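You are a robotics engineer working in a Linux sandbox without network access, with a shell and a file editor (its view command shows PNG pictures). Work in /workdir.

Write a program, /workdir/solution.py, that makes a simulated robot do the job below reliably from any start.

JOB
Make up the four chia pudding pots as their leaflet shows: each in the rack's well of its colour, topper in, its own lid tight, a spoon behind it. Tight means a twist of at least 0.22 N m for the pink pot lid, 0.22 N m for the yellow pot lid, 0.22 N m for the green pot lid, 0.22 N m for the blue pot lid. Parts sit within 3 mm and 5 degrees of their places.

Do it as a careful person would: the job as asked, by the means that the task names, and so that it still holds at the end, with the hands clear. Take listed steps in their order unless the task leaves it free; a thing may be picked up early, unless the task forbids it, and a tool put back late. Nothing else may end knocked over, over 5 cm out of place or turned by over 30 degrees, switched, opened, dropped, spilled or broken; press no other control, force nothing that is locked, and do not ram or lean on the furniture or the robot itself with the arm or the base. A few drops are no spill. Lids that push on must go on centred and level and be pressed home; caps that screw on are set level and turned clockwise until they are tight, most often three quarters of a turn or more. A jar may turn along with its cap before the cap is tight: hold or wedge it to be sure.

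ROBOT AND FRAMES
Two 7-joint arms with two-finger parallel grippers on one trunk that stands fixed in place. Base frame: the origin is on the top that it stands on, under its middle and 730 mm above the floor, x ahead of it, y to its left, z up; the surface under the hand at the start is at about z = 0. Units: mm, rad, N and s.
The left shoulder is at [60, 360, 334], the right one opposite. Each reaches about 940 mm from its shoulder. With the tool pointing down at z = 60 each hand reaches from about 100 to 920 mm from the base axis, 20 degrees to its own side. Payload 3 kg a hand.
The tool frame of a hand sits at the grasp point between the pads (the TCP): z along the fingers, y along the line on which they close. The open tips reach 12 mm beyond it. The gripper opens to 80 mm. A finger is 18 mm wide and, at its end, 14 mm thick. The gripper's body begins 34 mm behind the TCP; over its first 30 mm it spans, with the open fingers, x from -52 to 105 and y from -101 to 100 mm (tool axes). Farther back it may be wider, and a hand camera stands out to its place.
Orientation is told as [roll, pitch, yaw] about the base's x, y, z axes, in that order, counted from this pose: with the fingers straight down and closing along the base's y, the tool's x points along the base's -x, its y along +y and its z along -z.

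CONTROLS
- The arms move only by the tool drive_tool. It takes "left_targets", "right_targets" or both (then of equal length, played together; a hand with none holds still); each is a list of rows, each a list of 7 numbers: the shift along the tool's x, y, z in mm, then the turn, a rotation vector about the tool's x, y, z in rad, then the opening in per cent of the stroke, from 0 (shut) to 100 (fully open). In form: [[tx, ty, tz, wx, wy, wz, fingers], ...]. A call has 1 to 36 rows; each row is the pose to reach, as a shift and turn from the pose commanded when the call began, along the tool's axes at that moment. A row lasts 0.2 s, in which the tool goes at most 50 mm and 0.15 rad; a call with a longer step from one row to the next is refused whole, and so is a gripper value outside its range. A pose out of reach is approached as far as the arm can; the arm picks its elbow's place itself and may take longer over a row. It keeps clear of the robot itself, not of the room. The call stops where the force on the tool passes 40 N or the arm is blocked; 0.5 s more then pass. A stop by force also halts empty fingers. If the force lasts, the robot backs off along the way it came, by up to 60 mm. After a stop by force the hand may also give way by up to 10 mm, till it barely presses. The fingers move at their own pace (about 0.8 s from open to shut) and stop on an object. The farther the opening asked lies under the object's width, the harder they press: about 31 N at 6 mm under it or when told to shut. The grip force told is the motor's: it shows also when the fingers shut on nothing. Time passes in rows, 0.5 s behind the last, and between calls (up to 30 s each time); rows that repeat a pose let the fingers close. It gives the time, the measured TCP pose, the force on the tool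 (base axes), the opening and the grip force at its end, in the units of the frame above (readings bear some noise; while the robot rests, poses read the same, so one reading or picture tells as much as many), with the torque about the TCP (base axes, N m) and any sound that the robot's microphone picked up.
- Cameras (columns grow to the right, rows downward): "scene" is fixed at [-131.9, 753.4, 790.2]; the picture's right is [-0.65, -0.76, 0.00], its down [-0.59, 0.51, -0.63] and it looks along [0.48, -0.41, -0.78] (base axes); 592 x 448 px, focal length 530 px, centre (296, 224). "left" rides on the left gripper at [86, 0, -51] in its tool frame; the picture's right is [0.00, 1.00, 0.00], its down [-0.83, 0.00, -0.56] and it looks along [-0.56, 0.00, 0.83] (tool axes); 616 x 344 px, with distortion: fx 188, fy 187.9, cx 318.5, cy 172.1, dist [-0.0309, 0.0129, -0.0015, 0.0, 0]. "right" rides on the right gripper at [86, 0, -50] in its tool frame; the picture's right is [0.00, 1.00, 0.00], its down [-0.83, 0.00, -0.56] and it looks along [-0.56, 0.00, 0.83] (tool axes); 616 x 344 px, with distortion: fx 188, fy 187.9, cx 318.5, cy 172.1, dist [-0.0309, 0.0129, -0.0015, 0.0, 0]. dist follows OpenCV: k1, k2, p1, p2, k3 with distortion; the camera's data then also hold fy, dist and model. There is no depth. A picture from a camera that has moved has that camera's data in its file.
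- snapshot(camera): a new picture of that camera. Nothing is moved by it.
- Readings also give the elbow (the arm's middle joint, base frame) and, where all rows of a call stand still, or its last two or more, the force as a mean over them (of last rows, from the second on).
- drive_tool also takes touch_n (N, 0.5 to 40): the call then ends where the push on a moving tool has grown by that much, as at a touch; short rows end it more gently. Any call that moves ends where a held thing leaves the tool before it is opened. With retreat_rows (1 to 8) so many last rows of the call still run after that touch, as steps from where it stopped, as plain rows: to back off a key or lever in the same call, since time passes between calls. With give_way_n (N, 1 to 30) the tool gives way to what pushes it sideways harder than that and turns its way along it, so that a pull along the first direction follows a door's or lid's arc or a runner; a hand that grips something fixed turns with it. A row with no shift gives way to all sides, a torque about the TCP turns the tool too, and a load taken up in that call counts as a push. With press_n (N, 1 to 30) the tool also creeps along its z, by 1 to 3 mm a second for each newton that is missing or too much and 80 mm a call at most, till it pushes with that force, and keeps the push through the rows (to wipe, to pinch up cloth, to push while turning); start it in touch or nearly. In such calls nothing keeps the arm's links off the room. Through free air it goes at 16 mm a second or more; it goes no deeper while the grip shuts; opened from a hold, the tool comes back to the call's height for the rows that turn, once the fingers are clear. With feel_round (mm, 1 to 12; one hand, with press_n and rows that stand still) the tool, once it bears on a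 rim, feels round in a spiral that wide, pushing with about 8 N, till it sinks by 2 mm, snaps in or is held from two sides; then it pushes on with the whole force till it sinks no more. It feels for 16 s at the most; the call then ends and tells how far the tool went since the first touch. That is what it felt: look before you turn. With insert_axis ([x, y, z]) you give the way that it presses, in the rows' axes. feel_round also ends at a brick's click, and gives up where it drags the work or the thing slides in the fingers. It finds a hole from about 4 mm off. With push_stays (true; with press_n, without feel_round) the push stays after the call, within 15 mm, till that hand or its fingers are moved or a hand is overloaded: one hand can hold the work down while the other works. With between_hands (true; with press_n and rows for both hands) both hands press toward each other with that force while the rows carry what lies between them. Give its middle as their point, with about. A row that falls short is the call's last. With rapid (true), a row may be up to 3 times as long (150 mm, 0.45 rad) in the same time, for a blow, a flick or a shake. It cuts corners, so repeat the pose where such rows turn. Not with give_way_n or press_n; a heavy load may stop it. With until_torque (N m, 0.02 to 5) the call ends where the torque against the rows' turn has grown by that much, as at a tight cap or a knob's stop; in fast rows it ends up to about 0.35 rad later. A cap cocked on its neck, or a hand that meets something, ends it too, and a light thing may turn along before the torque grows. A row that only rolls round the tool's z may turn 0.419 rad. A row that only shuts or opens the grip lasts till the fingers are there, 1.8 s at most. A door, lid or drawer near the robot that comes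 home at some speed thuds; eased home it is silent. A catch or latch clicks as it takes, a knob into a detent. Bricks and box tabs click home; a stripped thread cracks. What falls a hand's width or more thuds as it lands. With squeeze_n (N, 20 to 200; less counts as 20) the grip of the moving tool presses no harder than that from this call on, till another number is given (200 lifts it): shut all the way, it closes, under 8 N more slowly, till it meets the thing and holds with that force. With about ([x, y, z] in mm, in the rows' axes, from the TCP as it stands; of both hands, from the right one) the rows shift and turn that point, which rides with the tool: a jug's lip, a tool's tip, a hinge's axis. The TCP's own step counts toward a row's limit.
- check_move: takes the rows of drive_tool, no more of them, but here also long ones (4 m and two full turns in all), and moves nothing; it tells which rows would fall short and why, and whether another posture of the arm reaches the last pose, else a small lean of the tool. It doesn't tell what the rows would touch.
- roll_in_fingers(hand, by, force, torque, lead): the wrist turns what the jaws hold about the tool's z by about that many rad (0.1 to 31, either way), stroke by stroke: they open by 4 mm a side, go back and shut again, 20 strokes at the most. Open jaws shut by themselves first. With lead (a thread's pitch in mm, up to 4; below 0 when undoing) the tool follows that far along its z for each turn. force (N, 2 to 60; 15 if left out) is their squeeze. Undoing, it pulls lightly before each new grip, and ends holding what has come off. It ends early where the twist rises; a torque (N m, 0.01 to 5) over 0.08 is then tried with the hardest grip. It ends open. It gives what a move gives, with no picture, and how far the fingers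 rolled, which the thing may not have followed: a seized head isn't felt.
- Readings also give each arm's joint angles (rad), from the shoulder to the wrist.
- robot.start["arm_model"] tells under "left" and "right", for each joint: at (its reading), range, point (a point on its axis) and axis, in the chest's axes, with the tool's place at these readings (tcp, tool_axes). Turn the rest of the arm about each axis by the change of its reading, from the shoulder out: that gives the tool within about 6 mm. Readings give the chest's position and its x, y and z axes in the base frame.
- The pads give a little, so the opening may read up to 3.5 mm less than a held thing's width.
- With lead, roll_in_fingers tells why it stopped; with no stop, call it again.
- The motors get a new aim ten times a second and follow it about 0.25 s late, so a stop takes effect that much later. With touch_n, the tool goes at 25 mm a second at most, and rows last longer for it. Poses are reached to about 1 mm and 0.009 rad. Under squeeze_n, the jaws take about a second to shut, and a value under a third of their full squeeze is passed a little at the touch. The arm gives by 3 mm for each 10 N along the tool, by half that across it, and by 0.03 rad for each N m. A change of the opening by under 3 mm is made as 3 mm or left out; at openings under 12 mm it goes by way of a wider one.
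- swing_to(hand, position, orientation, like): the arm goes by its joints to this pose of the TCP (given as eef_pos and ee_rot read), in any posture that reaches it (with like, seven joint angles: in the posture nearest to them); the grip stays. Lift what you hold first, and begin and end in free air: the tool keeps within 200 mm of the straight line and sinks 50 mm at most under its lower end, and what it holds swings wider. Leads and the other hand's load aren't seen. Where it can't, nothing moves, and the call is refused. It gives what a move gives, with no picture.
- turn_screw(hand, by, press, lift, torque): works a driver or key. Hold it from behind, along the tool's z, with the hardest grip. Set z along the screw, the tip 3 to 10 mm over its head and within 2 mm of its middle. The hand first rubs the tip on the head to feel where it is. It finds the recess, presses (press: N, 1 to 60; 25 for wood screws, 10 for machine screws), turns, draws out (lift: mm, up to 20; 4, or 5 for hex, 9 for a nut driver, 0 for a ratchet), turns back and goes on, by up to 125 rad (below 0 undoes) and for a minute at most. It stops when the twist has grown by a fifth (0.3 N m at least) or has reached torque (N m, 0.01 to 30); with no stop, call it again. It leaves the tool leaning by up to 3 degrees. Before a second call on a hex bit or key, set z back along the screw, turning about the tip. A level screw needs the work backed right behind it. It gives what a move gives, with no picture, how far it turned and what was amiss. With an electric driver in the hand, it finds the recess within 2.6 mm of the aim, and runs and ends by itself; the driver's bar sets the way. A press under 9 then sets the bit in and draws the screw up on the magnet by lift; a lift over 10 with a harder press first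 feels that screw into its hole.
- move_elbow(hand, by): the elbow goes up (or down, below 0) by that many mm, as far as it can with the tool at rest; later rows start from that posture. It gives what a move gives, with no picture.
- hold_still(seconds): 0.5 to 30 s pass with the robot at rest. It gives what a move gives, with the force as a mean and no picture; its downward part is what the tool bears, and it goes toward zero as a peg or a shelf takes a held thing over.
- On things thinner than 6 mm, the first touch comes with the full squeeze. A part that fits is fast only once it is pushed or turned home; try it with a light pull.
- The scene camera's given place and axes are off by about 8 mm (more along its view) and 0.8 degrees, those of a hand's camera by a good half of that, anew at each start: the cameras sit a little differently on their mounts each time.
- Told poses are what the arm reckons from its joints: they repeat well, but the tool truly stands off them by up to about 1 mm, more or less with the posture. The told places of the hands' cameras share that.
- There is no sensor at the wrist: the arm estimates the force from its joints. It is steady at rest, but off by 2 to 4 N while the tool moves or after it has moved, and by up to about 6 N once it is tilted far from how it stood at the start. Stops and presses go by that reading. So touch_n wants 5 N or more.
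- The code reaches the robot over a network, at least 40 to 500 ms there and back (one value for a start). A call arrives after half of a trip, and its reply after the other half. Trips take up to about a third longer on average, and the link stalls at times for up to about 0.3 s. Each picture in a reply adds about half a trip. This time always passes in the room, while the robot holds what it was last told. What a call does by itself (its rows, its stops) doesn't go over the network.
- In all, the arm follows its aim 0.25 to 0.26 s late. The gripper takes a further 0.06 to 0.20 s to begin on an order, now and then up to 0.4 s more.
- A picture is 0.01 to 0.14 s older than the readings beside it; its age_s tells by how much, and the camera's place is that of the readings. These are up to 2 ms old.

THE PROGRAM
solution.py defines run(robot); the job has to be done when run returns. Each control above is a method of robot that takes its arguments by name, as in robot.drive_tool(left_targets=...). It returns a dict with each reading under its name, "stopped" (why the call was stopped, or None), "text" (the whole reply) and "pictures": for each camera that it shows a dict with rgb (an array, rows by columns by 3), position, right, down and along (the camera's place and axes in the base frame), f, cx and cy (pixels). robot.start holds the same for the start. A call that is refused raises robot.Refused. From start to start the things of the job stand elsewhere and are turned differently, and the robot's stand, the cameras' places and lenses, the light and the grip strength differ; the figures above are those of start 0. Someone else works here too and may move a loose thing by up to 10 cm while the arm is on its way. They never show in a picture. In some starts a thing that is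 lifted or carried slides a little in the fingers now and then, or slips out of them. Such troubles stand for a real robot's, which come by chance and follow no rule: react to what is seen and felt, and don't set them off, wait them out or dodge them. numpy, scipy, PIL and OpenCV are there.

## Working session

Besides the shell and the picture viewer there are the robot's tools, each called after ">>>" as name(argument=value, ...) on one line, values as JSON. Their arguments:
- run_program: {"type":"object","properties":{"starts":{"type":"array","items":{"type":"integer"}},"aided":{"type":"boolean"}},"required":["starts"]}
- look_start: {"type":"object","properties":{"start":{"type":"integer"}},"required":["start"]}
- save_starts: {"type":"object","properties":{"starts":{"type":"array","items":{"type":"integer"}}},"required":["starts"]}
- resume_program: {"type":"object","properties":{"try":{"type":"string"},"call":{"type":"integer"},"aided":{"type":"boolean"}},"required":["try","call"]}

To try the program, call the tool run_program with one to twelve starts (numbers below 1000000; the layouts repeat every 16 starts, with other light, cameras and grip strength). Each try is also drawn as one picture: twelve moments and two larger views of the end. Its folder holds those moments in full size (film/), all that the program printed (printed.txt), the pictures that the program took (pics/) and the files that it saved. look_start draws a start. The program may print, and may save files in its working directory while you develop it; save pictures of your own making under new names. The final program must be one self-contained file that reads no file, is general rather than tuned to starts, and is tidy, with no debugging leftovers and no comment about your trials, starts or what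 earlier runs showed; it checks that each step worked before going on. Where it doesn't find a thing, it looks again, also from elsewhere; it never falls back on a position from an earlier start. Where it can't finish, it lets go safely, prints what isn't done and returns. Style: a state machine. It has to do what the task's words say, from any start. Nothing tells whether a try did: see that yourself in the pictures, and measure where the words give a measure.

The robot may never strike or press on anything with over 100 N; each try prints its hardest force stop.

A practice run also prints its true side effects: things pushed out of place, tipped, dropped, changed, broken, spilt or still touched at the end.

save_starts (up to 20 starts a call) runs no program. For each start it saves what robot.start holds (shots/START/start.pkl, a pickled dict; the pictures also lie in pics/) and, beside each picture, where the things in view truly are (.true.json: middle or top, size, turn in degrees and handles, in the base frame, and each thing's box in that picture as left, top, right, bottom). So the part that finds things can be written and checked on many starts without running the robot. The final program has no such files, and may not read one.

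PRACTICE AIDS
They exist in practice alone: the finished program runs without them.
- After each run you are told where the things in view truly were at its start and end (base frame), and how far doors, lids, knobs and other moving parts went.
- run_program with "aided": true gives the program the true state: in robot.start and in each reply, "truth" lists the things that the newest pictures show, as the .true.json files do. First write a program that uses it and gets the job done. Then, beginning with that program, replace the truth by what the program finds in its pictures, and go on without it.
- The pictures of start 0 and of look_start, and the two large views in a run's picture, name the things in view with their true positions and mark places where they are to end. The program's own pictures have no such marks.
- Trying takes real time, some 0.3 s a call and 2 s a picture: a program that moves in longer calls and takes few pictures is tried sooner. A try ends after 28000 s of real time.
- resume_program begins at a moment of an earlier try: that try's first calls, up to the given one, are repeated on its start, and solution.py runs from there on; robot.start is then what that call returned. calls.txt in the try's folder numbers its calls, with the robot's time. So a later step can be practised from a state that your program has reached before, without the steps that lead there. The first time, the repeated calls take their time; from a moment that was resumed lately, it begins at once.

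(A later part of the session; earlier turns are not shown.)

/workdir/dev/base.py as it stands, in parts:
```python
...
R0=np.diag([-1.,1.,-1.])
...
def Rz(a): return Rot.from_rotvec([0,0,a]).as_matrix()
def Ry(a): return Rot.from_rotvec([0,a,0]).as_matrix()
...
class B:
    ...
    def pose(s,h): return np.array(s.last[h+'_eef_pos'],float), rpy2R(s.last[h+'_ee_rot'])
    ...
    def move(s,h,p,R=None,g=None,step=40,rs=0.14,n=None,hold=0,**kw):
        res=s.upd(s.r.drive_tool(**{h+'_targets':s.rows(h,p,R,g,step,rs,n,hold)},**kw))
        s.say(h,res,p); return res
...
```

```bash
cd /workdir; cat runs/009_start0/printed.txt | sed 's/ q \[.*//; s/white pot //; s/ pudding pot//; s/granola //; s/green pot //; s/to None//; s/\.0,/,/g; s/\.0\]/]/g; s/stop None//' | cut -c1-260; tail -2 runs/008_start0/calls.txt
```

```text
right t 69.6 to [309.3 123.   96. ] at [329.2, 107, 110.1] [-0.002, 0, 1.099] F [0.1, -1.5, -0.5] M [0.18, 0.11, 0.04] w 71.5 0.0 stop stopped in row 8 (right hand): the force on the tool passed its limit at 40 N (the readings are from after the stop); the com
right t 70.8 to [309.3 123.   94. ] at [308.6, 126.1, 107.7] [0.023, -0.01, 1.204] F [-5.1, -2.5, 29] M [0.26, 1.12, 0.18] w 72.2 2.1 
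shut right t 76.6  at [309.7, 127.5, 109.5] [0.016, -0.014, 1.204] F [-4.7, -1.1, 31.7] M [0.06, 0.7, -0.04] w 32.1 31.1 
   >> ['stops so far: 1, the hardest at 40 N'] {'stops so far': '1, the hardest at 40 N'}
   TRUTH [('rack', [332, 255, 20], -89, 0), ('blue', [313, 128, 50], -110, 15), ('topper', [304, 133, 87], 176, 15)]
press right t 79.1  at [312.8, 126, 115.2] [-0.004, -0.019, 1.196] F [1.9, -2.8, 28] M [0.15, 0.06, -0.12] w 11.8 30.9 
   >> ['stops so far: 1, the hardest at 40 N'] {'stops so far': '1, the hardest at 40 N'}
turn right t 81.0  at [313.6, 126.2, 119] [-0.005, -0.028, 0.976] F [4.9, -2.4, 28.1] M [0.06, -0.15, -0.09] w 0.0 16.8 
   >> ['stops so far: 1, the hardest at 40 N'] {'stops so far': '1, the hardest at 40 N'}
   TRUTH [('rack', [332, 255, 20], -89, 0), ('blue', [311, 130, 50], -110, 19), ('topper', [299, 136, 87], 176, 19)]
turn right t 83.0  at [313.3, 125.8, 119.1] [-0.003, -0.024, 0.749] F [4.6, -2.6, 25.2] M [0.17, -0.2, 0.1] w 0.0 17.0 
   >> ['stops so far: 1, the hardest at 40 N'] {'stops so far': '1, the hardest at 40 N'}
   TRUTH [('rack', [332, 255, 20], -89, 0), ('blue', [311, 130, 50], -111, 18), ('topper', [299, 135, 87], 175, 18)]
turn right t 84.9  at [313.7, 125.7, 119] [0.006, -0.019, 0.527] F [3.8, -2.6, 24.5] M [-0.02, -0.25, 0.21] w 0.0 17.3 
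   >> ['stops so far: 1, the hardest at 40 N'] {'stops so far': '1, the hardest at 40 N'}
   TRUTH [('rack', [332, 255, 20], -89, 0), ('blue', [311, 130, 50], -112, 18), ('topper', [299, 135, 87], 174, 18)]
turn right t 86.8  at [313.8, 125.8, 118.9] [0.009, -0.017, 0.304] F [4.3, -2.4, 25.8] M [-0.08, -0.28, 0.25] w 0.0 17.1 
   >> ['stops so far: 1, the hardest at 40 N'] {'stops so far': '1, the hardest at 40 N'}
   TRUTH [('rack', [332, 255, 20], -89, 0), ('blue', [311, 129, 50], -113, 17), ('topper', [299, 135, 87], 173, 17)]
turn right t 88.7  at [313.5, 125.4, 119] [0.014, -0.023, 0.073] F [5, -2.8, 24.7] M [0.05, -0.22, 0.16] w 0.0 17.1 
   >> ['stops so far: 1, the hardest at 40 N'] {'stops so far': '1, the hardest at 40 N'}
   TRUTH [('rack', [332, 255, 20], -89, 0), ('blue', [310, 129, 50], -114, 17), ('topper', [299, 134, 87], 171, 17)]
turn right t 90.6  at [313.3, 125.8, 119] [0.013, -0.017, -0.154] F [6.2, -3.9, 24.6] M [0.05, -0.09, 0.24] w 0.0 16.8 
   >> ['stops so far: 1, the hardest at 40 N'] {'stops so far': '1, the hardest at 40 N'}
   TRUTH [('rack', [332, 255, 20], -89, 0), ('blue', [310, 129, 50], -116, 17), ('topper', [299, 134, 87], 170, 17)]
turn right t 92.6  at [313.3, 125.5, 118.8] [0.021, -0.012, -0.377] F [6.1, -4.4, 23.7] M [0.13, -0.13, 0.02] w 0.0 16.8 
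   >> ['stops so far: 1, the hardest at 40 N'] {'stops so far': '1, the hardest at 40 N'}
   TRUTH [('rack', [332, 255, 20], -89, 0), ('blue', [310, 129, 50], -117, 16), ('topper', [299, 134, 87], 168, 16)]
turn right t 94.5  at [314.1, 125.7, 118.4] [0.019, -0.007, -0.597] F [6, -3.8, 24.8] M [0, -0.2, 0.04] w 0.0 17.5 
   >> ['stops so far: 1, the hardest at 40 N'] {'stops so far': '1, the hardest at 40 N'}
   TRUTH [('rack', [332, 255, 20], -89, 0), ('blue', [310, 129, 50], -118, 16), ('topper', [300, 133, 87], 168, 16)]
unload right t 95.6  at [310.8, 124.3, 119.6] [0.012, -0.004, -0.597] F [2.4, -1, 9.5] M [0.31, -0.04, -0.02] w 0.0 17.5 
   >> ['stops so far: 1, the hardest at 40 N'] {'stops so far': '1, the hardest at 40 N'}
open right t 97.9  at [310.7, 124.2, 119.2] [0.012, -0.004, -0.597] F [0.8, -0.7, 0.2] M [0.22, 0.1, -0.02] w 72.4 0.1 
   >> ['stops so far: 1, the hardest at 40 N'] {'stops so far': '1, the hardest at 40 N'}
   TRUTH [('rack', [332, 255, 20], -89, 0), ('blue', [318, 126, 45], -118, 0), ('topper', [318, 126, 84], 168, 0)]
Traceback (most recent call last):
  File "solution.py", line 46, in run
    b.move(h,[309.3,123,96],Rz(1.2)@R0,rs=.3)
    ~~~~~~^^^^^^^^^^^^^^^^^^^^^^^^^^^^^^^^^^^
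  File "solution.py", line 26, in move
    res=s.upd(s.r.drive_tool(**{h+'_targets':s.rows(h,p,R,g,step,rs,n,hold)},**kw))
              ~~~~~~~~~~~~~~^^^^^^^^^^^^^^^^^^^^^^^^^^^^^^^^^^^^^^^^^^^^^^^^^^^^^^
Refused: row 1 steps farther than a row can; nothing moved
98 191.8 s drive_tool
99 193.8 s drive_tool
```

>>> resume_program(try="runs/008_start0", call=99, aided=true)

```text
start 0: the program ran to its end; ended at 296 s after 56 calls; force stops 0; side effects: none; picture: runs/010_start0/film.png
truly, at the start (base frame, mm): white pot rack middle [323.0, 250.0, 20.0], turned -90.0 degrees; pink pudding pot middle [370.0, -64.0, 39.0], turned -104.0 degrees; bamboo spoon middle [471.0, 319.0, 20.0], turned 90.0 degrees; yellow pudding pot middle [442.0, 415.0, 39.0], turned -78.0 degrees; granola topper middle [213.0, 480.0, 13.0], turned -117.0 degrees; bamboo spoon middle [471.0, 273.0, 20.0], turned 90.0 degrees; green pudding pot middle [310.0, 547.0, 39.0], turned 106.0 degrees; strawberry topper middle [345.0, 470.0, 13.0], turned -93.0 degrees; bamboo spoon middle [471.0, 227.0, 20.0], turned 90.0 degrees; blue pudding pot middle [429.0, 97.0, 39.0], turned -107.0 degrees; granola topper middle [323.0, 11.0, 13.0], turned -89.0 degrees; bamboo spoon middle [471.0, 181.0, 20.0], turned 90.0 degrees; pink pot lid middle [100.0, 504.0, 14.0], turned -139.0 degrees; green pot lid middle [506.0, -87.0, 14.0], turned 72.0 degrees; blue pot lid middle [460.0, 560.0, 14.0], turned -71.0 degrees; grey spoon comb middle [455.0, 250.0, 10.0], turned -90.0 degrees
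truly, at the end (base frame, mm): white pot rack middle [326.0, 254.0, 20.0], turned -90.0 degrees; pink pudding pot middle [370.0, -64.0, 39.0], turned -104.0 degrees; strawberry topper middle [281.0, -59.0, 13.0], turned 85.0 degrees; bamboo spoon middle [471.0, 319.0, 20.0], turned 90.0 degrees; yellow pudding pot middle [442.0, 415.0, 39.0], turned -78.0 degrees; granola topper middle [213.0, 480.0, 13.0], turned -117.0 degrees; bamboo spoon middle [471.0, 273.0, 20.0], turned 90.0 degrees; green pudding pot middle [310.0, 547.0, 39.0], turned 106.0 degrees; strawberry topper middle [345.0, 470.0, 13.0], turned -93.0 degrees; bamboo spoon middle [471.0, 227.0, 20.0], turned 90.0 degrees; blue pudding pot middle [311.0, 125.0, 45.0], turned -102.0 degrees; granola topper middle [311.0, 125.0, 84.0], turned -171.0 degrees; bamboo spoon middle [471.0, 181.0, 20.0], turned 90.0 degrees; pink pot lid middle [100.0, 504.0, 14.0], turned -139.0 degrees; yellow pot lid middle [153.0, 148.0, 14.0], turned -113.0 degrees; green pot lid middle [311.0, 125.0, 86.0], turned -23.0 degrees
64, 0.497, 0.902] []
   TRUTH [('white pot rack', [326.0, 253.0, 20.0], -90.0, 0), ('blue pudding pot', [310.0, 125.0, 45.0], -50.0, 0), ('granola topper', [311.0, 126.0, 84.0], -119.0, 0), ('green pot lid', [310.0, 125.0, 86.0], 29.0, 0)]
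turn right t 287.4 to None at [310.9, 125.9, 94.1] [0.009, -0.01, 0.082] F [-5.0, -6.6, 27.7] M [0.19, -0.03, 0.48] w 58.0 31.1 stop None q [0.932, 0.396, 0.154, 2.239, -0.133, 0.501, 1.108] []
   TRUTH [('white pot rack', [326.0, 254.0, 20.0], -90.0, 0), ('blue pudding pot', [311.0, 126.0, 45.0], -63.0, 0), ('granola topper', [311.0, 126.0, 84.0], -132.0, 0), ('green pot lid', [311.0, 126.0, 86.0], 16.0, 0)]
turn right t 289.3 to None at [310.4, 125.8, 93.9] [0.011, -0.011, -0.143] F [-5.7, -8.9, 32.6] M [-0.02, -0.02, 0.4] w 58.0 31.1 stop None q [0.981, 0.393, 0.108, 2.241, -0.101, 0.499, 1.311] []
   TRUTH [('white pot rack', [326.0, 254.0, 20.0], -90.0, 0), ('blue pudding pot', [310.0, 126.0, 45.0], -76.0, 0), ('granola topper', [311.0, 126.0, 84.0], -144.0, 0), ('green pot lid', [310.0, 126.0, 86.0], 3.0, 0)]
turn right t 291.2 to None at [310.5, 125.8, 93.9] [0.012, -0.007, -0.37] F [-4.3, -5.2, 29.7] M [0.1, 0.04, 0.3] w 58.0 31.0 stop None q [1.026, 0.391, 0.065, 2.241, -0.065, 0.496, 1.511] []
   TRUTH [('white pot rack', [326.0, 254.0, 20.0], -90.0, 0), ('blue pudding pot', [310.0, 126.0, 45.0], -89.0, 0), ('granola topper', [311.0, 126.0, 84.0], -157.0, 0), ('green pot lid', [310.0, 126.0, 86.0], -10.0, 0)]
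turn right t 293.1 to None at [310.7, 126.1, 93.8] [0.014, -0.005, -0.592] F [-4.1, -6.8, 31.3] M [0.05, 0.02, 0.42] w 58.0 30.7 stop None q [1.072, 0.393, 0.021, 2.241, -0.03, 0.497, 1.71] []
   TRUTH [('white pot rack', [326.0, 254.0, 20.0], -90.0, 0), ('blue pudding pot', [311.0, 126.0, 45.0], -101.0, 0), ('granola topper', [311.0, 126.0, 84.0], -170.0, 0), ('green pot lid', [311.0, 126.0, 86.0], -23.0, 0)]
unload right t 294.2 to None at [310.4, 124.3, 93.9] [0.016, -0.003, -0.602] F [0.7, -0.1, 4.2] M [0.49, 0.03, 0.16] w 58.0 30.5 stop None q [1.073, 0.387, 0.019, 2.248, -0.028, 0.49, 1.717] []
open right t 296.2 to None at [310.4, 124.3, 93.9] [0.016, -0.005, -0.602] F [0.4, -1.3, -0.8] M [0.28, 0.22, 0.14] w 72.0 0.1 stop None q [1.073, 0.387, 0.019, 2.248, -0.028, 0.49, 1.719] []
   TRUTH [('white pot rack', [326.0, 254.0, 20.0], -90.0, 0), ('blue pudding pot', [311.0, 125.0, 45.0], -102.0, 0), ('granola topper', [311.0, 125.0, 84.0], -171.0, 0), ('green pot lid', [311.0, 125.0, 86.0], -23.0, 0)]
```

```bash
cd /workdir; cat > sh.sh <<'E'
d=${1:-$(ls -d runs/*/ | tail -1)}
cat $d/printed.txt | sed 's/ q \[.*//; s/white pot //; s/ pudding pot//; s/granola //; s/green pot //; s/to None//; s/\.0,/,/g; s/\.0\]/]/g; s/stop None//' | cut -c1-240
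E
bash sh.sh
```

```text
right t 195.8 to [309.3 123.   96. ] at [308.6, 120.6, 91.8] [0.005, 0, 1.199] F [-0.1, -1.1, 0.4] M [0.06, 0.07, 0.1] w 72.2 0.1 
right t 197.0 to [309.3 123.   94. ] at [309.9, 122.3, 94.2] [0.005, 0, 1.192] F [-0.5, -1.6, -0.3] M [0.12, -0.05, 0.07] w 72.2 0.0 
shut right t 198.8  at [309.6, 122.6, 94.1] [-0.002, 0.003, 1.192] F [-1.7, -1, 1] M [0.16, -0.12, 0.03] w 58.5 31.1 
   TRUTH [('rack', [324, 252, 20], -90, 0), ('blue', [310, 122, 45], -108, 0), ('topper', [310, 122, 84], -176, 0), ('lid', [310, 122, 87], 27, 0)]
press right t 201.3  at [310.1, 124.1, 93.8] [-0.002, -0.007, 1.192] F [-4.5, -4.9, 23.2] M [0.14, -0.09, -0.05] w 58.7 30.4 
turn right t 203.2  at [310.2, 124.4, 93.5] [-0.002, -0.009, 0.977] F [-4, -5.4, 23.7] M [0.14, 0.01, 0.09] w 58.7 31.3 
   TRUTH [('rack', [324, 252, 20], -90, 0), ('blue', [310, 124, 45], -109, 0), ('topper', [310, 124, 84], -177, 0), ('lid', [310, 124, 87], 15, 0)]
turn right t 205.1  at [310.4, 124.5, 93] [-0.002, -0.009, 0.754] F [-4.6, -5.3, 24.2] M [0.11, 0.06, 0.07] w 58.7 31.0 
   TRUTH [('rack', [324, 252, 20], -90, 0), ('blue', [310, 124, 45], -110, 0), ('topper', [310, 124, 84], -177, 0), ('lid', [310, 124, 87], 2, 0)]
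turn right t 207.0  at [310.3, 124.5, 92.7] [-0.001, -0.007, 0.525] F [-2.7, -5.5, 24.1] M [0.1, 0.15, -0.02] w 58.7 31.3 
   TRUTH [('rack', [324, 252, 20], -90, 0), ('blue', [310, 124, 45], -110, 0), ('topper', [310, 124, 84], -177, 0), ('lid', [310, 124, 86], -11, 0)]
turn right t 208.8  at [310.4, 124.7, 92.4] [0, -0.007, 0.299] F [-2.6, -7.3, 23.6] M [0.2, 0.09, 0.07] w 58.7 30.7 
   TRUTH [('rack', [324, 253, 20], -90, 0), ('blue', [310, 124, 45], -110, 0), ('topper', [310, 124, 84], -177, 0), ('lid', [310, 124, 86], -24, 0)]
turn right t 210.7  at [310.1, 124.5, 91.4] [0, -0.005, 0.082] F [-3.1, -4.4, 23.5] M [-0.17, 0.08, 0.36] w 58.5 30.9 
   TRUTH [('rack', [324, 253, 20], -90, 0), ('blue', [309, 125, 45], -117, 0), ('topper', [310, 124, 84], 175, 0), ('lid', [309, 125, 86], -36, 0)]
turn right t 212.6  at [309.8, 124.2, 91.4] [0, -0.004, -0.143] F [-3.1, -5.3, 25.9] M [-0.3, 0.23, 0.33] w 58.5 30.6 
   TRUTH [('rack', [324, 253, 20], -90, 0), ('blue', [309, 125, 45], -130, 0), ('topper', [309, 124, 84], 162, 0), ('lid', [309, 125, 86], -48, 0)]
turn right t 214.6  at [310.1, 124, 91.4] [0, -0.002, -0.367] F [-3.6, -5.2, 25] M [-0.38, 0.1, 0.32] w 58.5 30.7 
   TRUTH [('rack', [324, 253, 20], -90, 0), ('blue', [309, 125, 45], -142, 0), ('topper', [310, 124, 84], 150, 0), ('lid', [309, 125, 86], -61, 0)]
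turn right t 216.5  at [310.3, 124.3, 91.4] [0, -0.004, -0.592] F [-3.9, -5.6, 25.8] M [-0.16, 0.26, 0.31] w 58.4 31.1 
   TRUTH [('rack', [324, 253, 20], -90, 0), ('blue', [310, 125, 45], -155, 0), ('topper', [310, 124, 84], 137, 0), ('lid', [310, 125, 86], -74, 0)]
unload right t 217.6  at [309.8, 123.6, 91.7] [0.002, -0.004, -0.601] F [0.2, -0.5, 4.3] M [0.11, 0.15, 0.04] w 58.4 31.1 
open right t 218.8  at [309.6, 123.3, 91.2] [-0.004, -0.003, -0.6] F [-0.8, -1, 3.8] M [0.21, 0.08, 0.12] w 72.4 0.0 
   TRUTH [('rack', [324, 253, 20], -90, 0), ('blue', [311, 126, 47], -155, 4), ('topper', [312, 128, 86], 137, 4), ('lid', [312, 129, 88], -75, 4)]
right t 221.2 to [309.3 123.   96. ] at [309.3, 122.7, 94] [0.006, 0, 1.203] F [0.8, -2.2, 0.5] M [0.21, 0.05, -0.12] w 72.4 0.1 
right t 222.3 to [309.3 123.   94. ] at [309.6, 122.7, 94.2] [-0.005, 0.004, 1.19] F [-0.5, -1.6, 0] M [0.18, 0, -0.02] w 72.4 0.1 
shut right t 224.1  at [309.3, 123, 94.3] [-0.005, 0.002, 1.192] F [-0.6, -1.5, 0.1] M [0.18, -0.02, -0.03] w 58.2 30.6 
   TRUTH [('rack', [325, 253, 20], -90, 0), ('blue', [309, 123, 45], -155, 0), ('topper', [309, 123, 84], 137, 0), ('lid', [309, 123, 86], -74, 0)]
press right t 226.6  at [310.1, 124.6, 94.3] [-0.009, -0.005, 1.19] F [-3.1, -7.8, 25.1] M [0.07, -0.06, -0.05] w 58.2 30.6 
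turn right t 228.5  at [309.6, 125.1, 94.2] [-0.009, -0.011, 0.976] F [-3.3, -4.9, 23.4] M [0.21, -0.16, 0.23] w 58.2 30.8 
   TRUTH [('rack', [325, 253, 20], -90, 0), ('blue', [310, 125, 45], -167, 0), ('topper', [310, 125, 84], 125, 0), ('lid', [310, 125, 86], -87, 0)]
turn right t 230.4  at [309.9, 124.9, 94.1] [-0.009, -0.012, 0.75] F [-5.1, -5, 25.2] M [-0.09, -0.33, 0.3] w 58.2 30.8 
   TRUTH [('rack', [325, 253, 20], -90, 0), ('blue', [310, 125, 45], -180, 0), ('topper', [310, 125, 84], 112, 0), ('lid', [310, 125, 86], -100, 0)]
turn right t 232.3  at [310, 125.2, 94.1] [-0.009, -0.012, 0.531] F [-3.7, -4.5, 23.8] M [-0.18, -0.09, 0.21] w 58.2 30.4 
   TRUTH [('rack', [325, 253, 20], -90, 0), ('blue', [310, 125, 45], 168, 0), ('topper', [310, 125, 84], 99, 0), ('lid', [310, 125, 86], -112, 0)]
turn right t 234.2  at [310.2, 125.3, 94] [-0.009, -0.012, 0.304] F [-3.7, -4.9, 24] M [-0.08, -0.12, 0.15] w 58.2 30.9 
   TRUTH [('rack', [325, 253, 20], -90, 0), ('blue', [310, 125, 45], 155, 0), ('topper', [310, 125, 84], 87, 0), ('lid', [310, 125, 86], -125, 0)]
turn right t 236.1  at [310.4, 125.2, 94] [-0.01, -0.015, 0.078] F [-2.1, -7.7, 27.8] M [-0.54, 0.02, 0.17] w 58.2 31.1 
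   TRUTH [('rack', [325, 254, 20], -90, 0), ('blue', [311, 125, 45], 142, 0), ('topper', [310, 125, 84], 74, 0), ('lid', [311, 125, 86], -138, 0)]
turn right t 238.0  at [310.4, 125.3, 94] [-0.009, -0.011, -0.147] F [-3.1, -3.4, 23.6] M [-0.34, -0.02, 0.24] w 58.2 29.9 
   TRUTH [('rack', [325, 254, 20], -90, 0), ('blue', [310, 125, 45], 129, 0), ('topper', [310, 125, 84], 61, 0), ('lid', [311, 125, 86], -151, 0)]
turn right t 239.9  at [310.3, 125.2, 94] [-0.007, -0.009, -0.373] F [-2.7, -5, 26] M [-0.35, 0.28, 0.15] w 58.2 30.4 
   TRUTH [('rack', [325, 254, 20], -90, 0), ('blue', [310, 125, 45], 117, 0), ('topper', [310, 125, 84], 48, 0), ('lid', [310, 125, 86], -164, 0)]
turn right t 241.8  at [310.7, 124.7, 94.3] [-0.003, -0.005, -0.593] F [-0.9, -4.1, 25.5] M [-0.28, 0.28, 0.13] w 58.2 30.9 
   TRUTH [('rack', [325, 254, 20], -90, 0), ('blue', [311, 125, 45], 104, 0), ('topper', [310, 125, 84], 36, 0), ('lid', [311, 125, 86], -176, 0)]
unload right t 242.9  at [309.8, 124, 94.3] [0.007, -0.004, -0.603] F [0.5, -0.8, 6.7] M [0.25, 0.21, -0.11] w 58.2 31.0 
open right t 244.7  at [309.6, 123.9, 94.2] [0.002, -0.006, -0.604] F [-0.3, -1.4, 0.5] M [0.28, 0.09, -0.16] w 72.2 0.1 
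   TRUTH [('rack', [325, 254, 20], -90, 0), ('blue', [310, 124, 45], 104, 0), ('topper', [310, 124, 84], 35, 0), ('lid', [310, 124, 86], -177, 0)]
right t 247.0 to [309.3 123.   96. ] at [309.6, 121.9, 93.6] [0, -0.001, 1.204] F [-0.7, -0.1, -1.3] M [-0.15, 0.08, 0.12] w 72.2 0.1 
right t 248.1 to [309.3 123.   94. ] at [308.5, 122.5, 93.4] [0, -0.002, 1.199] F [-0.8, -0.2, -0.1] M [-0.08, 0.04, 0.15] w 72.2 0.0 
shut right t 249.9  at [308.8, 122.4, 93.5] [0.001, -0.002, 1.197] F [-0.6, 0, -0.1] M [-0.11, 0.05, 0.15] w 58.7 31.0 
   TRUTH [('rack', [325, 254, 20], -90, 0), ('blue', [310, 124, 45], 103, 0), ('topper', [309, 124, 84], 35, 0), ('lid', [310, 124, 86], -177, 0)]
press right t 252.4  at [309.5, 123.5, 93.5] [0.004, -0.003, 1.199] F [-1.8, -2.8, 9.7] M [-0.12, 0.19, 0.15] w 58.7 30.9 
turn right t 254.3  at [308.8, 124, 93.4] [0.005, -0.005, 0.972] F [-2.4, -2.6, 11.1] M [0.2, -0.08, 0.19] w 58.7 30.9 
   TRUTH [('rack', [325, 254, 20], -90, 0), ('blue', [310, 126, 45], 91, 0), ('topper', [309, 126, 84], 22, 0), ('lid', [310, 126, 86], 170, 0)]
turn right t 256.2  at [309.1, 124.5, 93.5] [0.005, -0.002, 0.745] F [-3.2, -2.8, 8.7] M [0.47, -0.15, 0.16] w 58.7 30.6 
   TRUTH [('rack', [325, 254, 20], -90, 0), ('blue', [310, 126, 45], 78, 0), ('topper', [310, 126, 84], 9, 0), ('lid', [310, 126, 86], 157, 0)]
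turn right t 258.1  at [308.6, 124.6, 93.3] [0.005, -0.004, 0.524] F [-1.4, 0.6, 9.9] M [0.28, -0.08, 0.15] w 58.7 30.9 
   TRUTH [('rack', [325, 254, 20], -90, 0), ('blue', [310, 126, 45], 65, 0), ('topper', [310, 126, 84], -4, 0), ('lid', [310, 126, 86], 144, 0)]
turn right t 260.0  at [308.9, 124.6, 93.3] [0.005, -0.004, 0.297] F [-0.7, 0.4, 8.7] M [0.1, -0.02, 0.11] w 58.7 31.0 
   TRUTH [('rack', [325, 254, 20], -90, 0), ('blue', [311, 125, 45], 52, 0), ('topper', [311, 126, 84], -17, 0), ('lid', [311, 125, 86], 131, 0)]
turn right t 261.9  at [308.9, 124.4, 93.3] [0.005, 0, 0.075] F [-1.3, 0.1, 9.5] M [0.12, -0.08, 0.27] w 58.7 30.7 
   TRUTH [('rack', [325, 254, 20], -90, 0), ('blue', [311, 125, 45], 39, 0), ('topper', [311, 125, 84], -29, 0), ('lid', [311, 125, 86], 119, 0)]
turn right t 263.8  at [309.1, 124.8, 93.3] [0.006, 0, -0.15] F [-0.4, 1.2, 9.4] M [-0.01, -0.04, 0.05] w 58.7 31.2 
   TRUTH [('rack', [325, 254, 20], -90, 0), ('blue', [311, 125, 45], 26, 0), ('topper', [311, 125, 84], -42, 0), ('lid', [311, 125, 86], 106, 0)]
turn right t 265.7  at [309.2, 125.1, 93.6] [0.004, 0.002, -0.379] F [-0.1, -0.5, 8.9] M [0.12, -0.14, -0.02] w 58.7 30.8 
   TRUTH [('rack', [325, 254, 20], -90, 0), ('blue', [311, 125, 45], 13, 0), ('topper', [311, 125, 84], -55, 0), ('lid', [311, 125, 86], 93, 0)]
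turn right t 267.6  at [309.3, 125, 93.6] [0.004, 0.002, -0.599] F [0.1, 0.7, 9.6] M [0.13, -0.08, 0.14] w 58.7 31.0 
   TRUTH [('rack', [325, 254, 20], -90, 0), ('blue', [311, 124, 45], 1, 0), ('topper', [311, 125, 84], -68, 0), ('lid', [311, 124, 86], 80, 0)]
unload right t 268.7  at [309, 124.4, 93.4] [0.004, 0.002, -0.599] F [0.3, 2.3, 3.5] M [0.15, -0.11, 0.08] w 58.7 31.1 
open right t 270.2  at [308.8, 123.3, 91.4] [-0.002, 0.002, -0.606] F [1.1, -0.5, 0.4] M [0.19, 0.19, 0.11] w 71.5 0.0 
   TRUTH [('rack', [325, 253, 20], -90, 0), ('blue', [310, 123, 45], 0, 0), ('topper', [311, 123, 84], -68, 0), ('lid', [310, 123, 86], 80, 0)]
right t 272.5 to [309.3 123.   96. ] at [308.8, 122.6, 96.1] [0.002, 0.002, 1.206] F [-0.7, -1.9, -0.9] M [0.15, -0.06, 0.06] w 71.5 0.0 
right t 273.6 to [309.3 123.   94. ] at [310.3, 123.1, 94.1] [0.002, 0, 1.199] F [-0.7, -2.2, -0.4] M [0.06, -0.06, 0.2] w 71.5 0.0 
shut right t 275.5  at [310, 122.9, 94.3] [0.004, -0.004, 1.194] F [-1.8, -2.2, -0.1] M [-0.06, 0, 0.18] w 58.0 31.1 
   TRUTH [('rack', [325, 253, 20], -90, 0), ('blue', [310, 123, 45], 0, 0), ('topper', [310, 123, 84], -69, 0), ('lid', [310, 123, 86], 79, 0)]
press right t 277.9  at [310.8, 124.9, 94.3] [0.003, -0.011, 1.196] F [-3.7, -9.1, 29.2] M [0.11, 0.19, 0.16] w 58.0 30.2 
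turn right t 279.8  at [310.4, 125.4, 94.3] [0.009, -0.009, 0.979] F [-5.2, -7.9, 30.4] M [0.15, 0.2, 0.33] w 58.0 30.6 
   TRUTH [('rack', [325, 253, 20], -90, 0), ('blue', [310, 125, 45], -12, 0), ('topper', [310, 126, 84], -81, 0), ('lid', [310, 125, 86], 67, 0)]
turn right t 281.7  at [310.4, 125.7, 94.2] [0.007, -0.011, 0.756] F [-6, -7.2, 30] M [0.24, 0.11, 0.27] w 58.0 31.2 
   TRUTH [('rack', [325, 253, 20], -90, 0), ('blue', [310, 125, 45], -25, 0), ('topper', [311, 126, 84], -93, 0), ('lid', [310, 125, 86], 54, 0)]
turn right t 283.6  at [310.2, 125.2, 94.1] [0.012, -0.013, 0.533] F [-5.1, -7.5, 28.7] M [0.07, 0.01, 0.36] w 58.0 31.0 
   TRUTH [('rack', [325, 253, 20], -90, 0), ('blue', [310, 125, 45], -37, 0), ('topper', [310, 125, 84], -106, 0), ('lid', [310, 125, 86], 42, 0)]
turn right t 285.5  at [310.5, 125.6, 94] [0.011, -0.012, 0.309] F [-5.9, -9, 30.4] M [0.26, 0.04, 0.38] w 58.0 30.9 
   TRUTH [('rack', [326, 253, 20], -90, 0), ('blue', [310, 125, 45], -50, 0), ('topper', [311, 126, 84], -119, 0), ('lid', [310, 125, 86], 29, 0)]
turn right t 287.4  at [310.9, 125.9, 94.1] [0.009, -0.01, 0.082] F [-5, -6.6, 27.7] M [0.19, -0.03, 0.48] w 58.0 31.1 
   TRUTH [('rack', [326, 254, 20], -90, 0), ('blue', [311, 126, 45], -63, 0), ('topper', [311, 126, 84], -132, 0), ('lid', [311, 126, 86], 16, 0)]
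turn right t 289.3  at [310.4, 125.8, 93.9] [0.011, -0.011, -0.143] F [-5.7, -8.9, 32.6] M [-0.02, -0.02, 0.4] w 58.0 31.1 
   TRUTH [('rack', [326, 254, 20], -90, 0), ('blue', [310, 126, 45], -76, 0), ('topper', [311, 126, 84], -144, 0), ('lid', [310, 126, 86], 3, 0)]
turn right t 291.2  at [310.5, 125.8, 93.9] [0.012, -0.007, -0.37] F [-4.3, -5.2, 29.7] M [0.1, 0.04, 0.3] w 58.0 31.0 
   TRUTH [('rack', [326, 254, 20], -90, 0), ('blue', [310, 126, 45], -89, 0), ('topper', [311, 126, 84], -157, 0), ('lid', [310, 126, 86], -10, 0)]
turn right t 293.1  at [310.7, 126.1, 93.8] [0.014, -0.005, -0.592] F [-4.1, -6.8, 31.3] M [0.05, 0.02, 0.42] w 58.0 30.7 
   TRUTH [('rack', [326, 254, 20], -90, 0), ('blue', [311, 126, 45], -101, 0), ('topper', [311, 126, 84], -170, 0), ('lid', [311, 126, 86], -23, 0)]
unload right t 294.2  at [310.4, 124.3, 93.9] [0.016, -0.003, -0.602] F [0.7, -0.1, 4.2] M [0.49, 0.03, 0.16] w 58.0 30.5 
open right t 296.2  at [310.4, 124.3, 93.9] [0.016, -0.005, -0.602] F [0.4, -1.3, -0.8] M [0.28, 0.22, 0.14] w 72.0 0.1 
   TRUTH [('rack', [326, 254, 20], -90, 0), ('blue', [311, 125, 45], -102, 0), ('topper', [311, 125, 84], -171, 0), ('lid', [311, 125, 86], -23, 0)]
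```

```bash
cd /workdir; cat dev/base.py - > solution.py <<'E'
def run(robot):
    b=B(robot)
    b.move('right',[350,-450,350],R0)
    h='left'
    S=np.array([60,360.])
    out=[]
    for az in [-80,-40,0,45,75]:
        a=math.radians(az); u=np.array([math.cos(a),math.sin(a)])
        for cam in [0,1]:
            b.move(h,[*(S+u*360),260],Rz(a)@R0)
            if cam:
                b.move(h,[*(S+u*360),260],Rz(a-1.57)@R0);b.move(h,[*(S+u*360),260],Rz(a-3.14)@R0)
            p0,Rr=b.pose(h)
            for r in [130,150,170,200,230,260]:
                line=''
                for t in [0,10,20,28,35,42]:
                    R=Rz(a)@Ry(math.radians(t))@Rz(-math.pi*cam)@R0
                    rows=[]
                    for p in ([*(S+u*330),120],[*(S+u*(r+60*math.sin(math.radians(t)))),20+60*math.cos(math.radians(t))],[*(S+u*r),20]):
                        rows.append([float(x) for x in list(Rr.T@(np.array(p)-p0))+list(Rot.from_matrix(Rr.T@R).as_rotvec())]+[100])
                    res=robot.check_move(left_targets=rows)
                    print('CK',az,cam,r,t,res['text'])
            if cam:
                b.move(h,[*(S+u*360),260],Rz(a-1.57)@R0);b.move(h,[*(S+u*360),260],Rz(a)@R0)
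E
```

```text
(no output)
```

>>> run_program(starts=[0])

```text
start 0: the program ran to its end; ended at 235 s after 391 calls; force stops 0; side effects: none; picture: runs/011_start0/film.png
truly, at the start (base frame, mm): white pot rack middle [323.0, 250.0, 20.0], turned -90.0 degrees; pink pudding pot middle [370.0, -64.0, 39.0], turned -104.0 degrees; bamboo spoon middle [471.0, 319.0, 20.0], turned 90.0 degrees; yellow pudding pot middle [442.0, 415.0, 39.0], turned -78.0 degrees; granola topper middle [213.0, 480.0, 13.0], turned -117.0 degrees; bamboo spoon middle [471.0, 273.0, 20.0], turned 90.0 degrees; green pudding pot middle [310.0, 547.0, 39.0], turned 106.0 degrees; strawberry topper middle [345.0, 470.0, 13.0], turned -93.0 degrees; bamboo spoon middle [471.0, 227.0, 20.0], turned 90.0 degrees; blue pudding pot middle [429.0, 97.0, 39.0], turned -107.0 degrees; granola topper middle [323.0, 11.0, 13.0], turned -89.0 degrees; bamboo spoon middle [471.0, 181.0, 20.0], turned 90.0 degrees; pink pot lid middle [100.0, 504.0, 14.0], turned -139.0 degrees; green pot lid middle [506.0, -87.0, 14.0], turned 72.0 degrees; blue pot lid middle [460.0, 560.0, 14.0], turned -71.0 degrees; grey spoon comb middle [455.0, 250.0, 10.0], turned -90.0 degrees
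truly, at the end (base frame, mm): white pot rack middle [323.0, 250.0, 20.0], turned -90.0 degrees; pink pudding pot middle [370.0, -64.0, 39.0], turned -104.0 degrees; strawberry topper middle [281.0, -59.0, 13.0], turned 85.0 degrees; bamboo spoon middle [471.0, 319.0, 20.0], turned 90.0 degrees; yellow pudding pot middle [442.0, 415.0, 39.0], turned -78.0 degrees; granola topper middle [213.0, 480.0, 13.0], turned -117.0 degrees; bamboo spoon middle [471.0, 273.0, 20.0], turned 90.0 degrees; green pudding pot middle [310.0, 547.0, 39.0], turned 106.0 degrees; strawberry topper middle [345.0, 470.0, 13.0], turned -93.0 degrees; bamboo spoon middle [471.0, 227.0, 20.0], turned 90.0 degrees; blue pudding pot middle [429.0, 97.0, 39.0], turned -107.0 degrees; granola topper middle [323.0, 11.0, 13.0], turned -89.0 degrees; bamboo spoon middle [471.0, 181.0, 20.0], turned 90.0 degrees; pink pot lid middle [100.0, 504.0, 14.0], turned -139.0 degrees; green pot lid middle [506.0, -87.0, 14.0], turned 72.0 degrees; blue pot lid middle [460.0, 560.0, 14.0], turned -71.0 degrees
he arm would meet the robot's body; short by 114.0 mm and 0.0 rad; another posture of the arm reaches the last pose)
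CK 75 1 170 10 left hand would fall short: row 2, 3 (row 2: the arm would meet the robot's body; short by 78.0 mm and 0.0 rad; another posture of the arm reaches the last pose)
CK 75 1 170 20 left hand would fall short: row 2, 3 (row 2: the arm would meet the robot's body; short by 21.0 mm and 0.0 rad; another posture of the arm reaches the last pose)
CK 75 1 170 28 every row is in reach
CK 75 1 170 35 every row is in reach
CK 75 1 170 42 every row is in reach
CK 75 1 200 0 left hand would fall short: row 2, 3 (row 2: the arm would meet the robot's body; short by 86.0 mm and 0.0 rad; another posture of the arm reaches the last pose)
CK 75 1 200 10 left hand would fall short: row 2, 3 (row 2: the arm would meet the robot's body; short by 53.0 mm and 0.0 rad; another posture of the arm reaches the last pose)
CK 75 1 200 20 left hand would fall short: row 3 (row 3: joint 1, 4, 7 at its end (1 is at the shoulder); short by 27.0 mm and 0.0 rad; another posture of the arm reaches the last pose)
CK 75 1 200 28 every row is in reach
CK 75 1 200 35 every row is in reach
CK 75 1 200 42 every row is in reach
CK 75 1 230 0 left hand would fall short: row 2, 3 (row 2: the arm would meet the robot's body; short by 58.0 mm and 0.0 rad; another posture of the arm reaches the last pose)
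CK 75 1 230 10 left hand would fall short: row 2, 3 (row 2: the arm would meet the robot's body; short by 22.0 mm and 0.0 rad; another posture of the arm reaches the last pose)
CK 75 1 230 20 every row is in reach
CK 75 1 230 28 every row is in reach
CK 75 1 230 35 every row is in reach
CK 75 1 230 42 every row is in reach
CK 75 1 260 0 left hand would fall short: row 2, 3 (row 2: the arm would meet the robot's body; short by 28.0 mm and 0.0 rad; another posture of the arm reaches the last pose)
CK 75 1 260 10 every row is in reach
CK 75 1 260 20 every row is in reach
CK 75 1 260 28 every row is in reach
CK 75 1 260 35 every row is in reach
CK 75 1 260 42 every row is in reach
left t 231.2 to [153.2 707.7 260. ] at [152.6, 707.6, 259.6] [0.002, 0.002, -0.26] F [0.0, 0.3, 0.5] M [-0.18, 0.12, -0.06] w 79.9 0.0 stop None q [-0.641, -0.611, -0.689, 2.74, -0.466, 0.951, -1.21] []
left t 234.5 to [153.2 707.7 260. ] at [152.8, 707.2, 260.0] [0.002, 0.002, 1.311] F [0.4, 0.9, -0.4] M [-0.14, 0.27, 0.06] w 79.9 0.0 stop None q [-0.934, -0.52, -0.389, 2.752, -0.246, 0.894, 0.192] []
```

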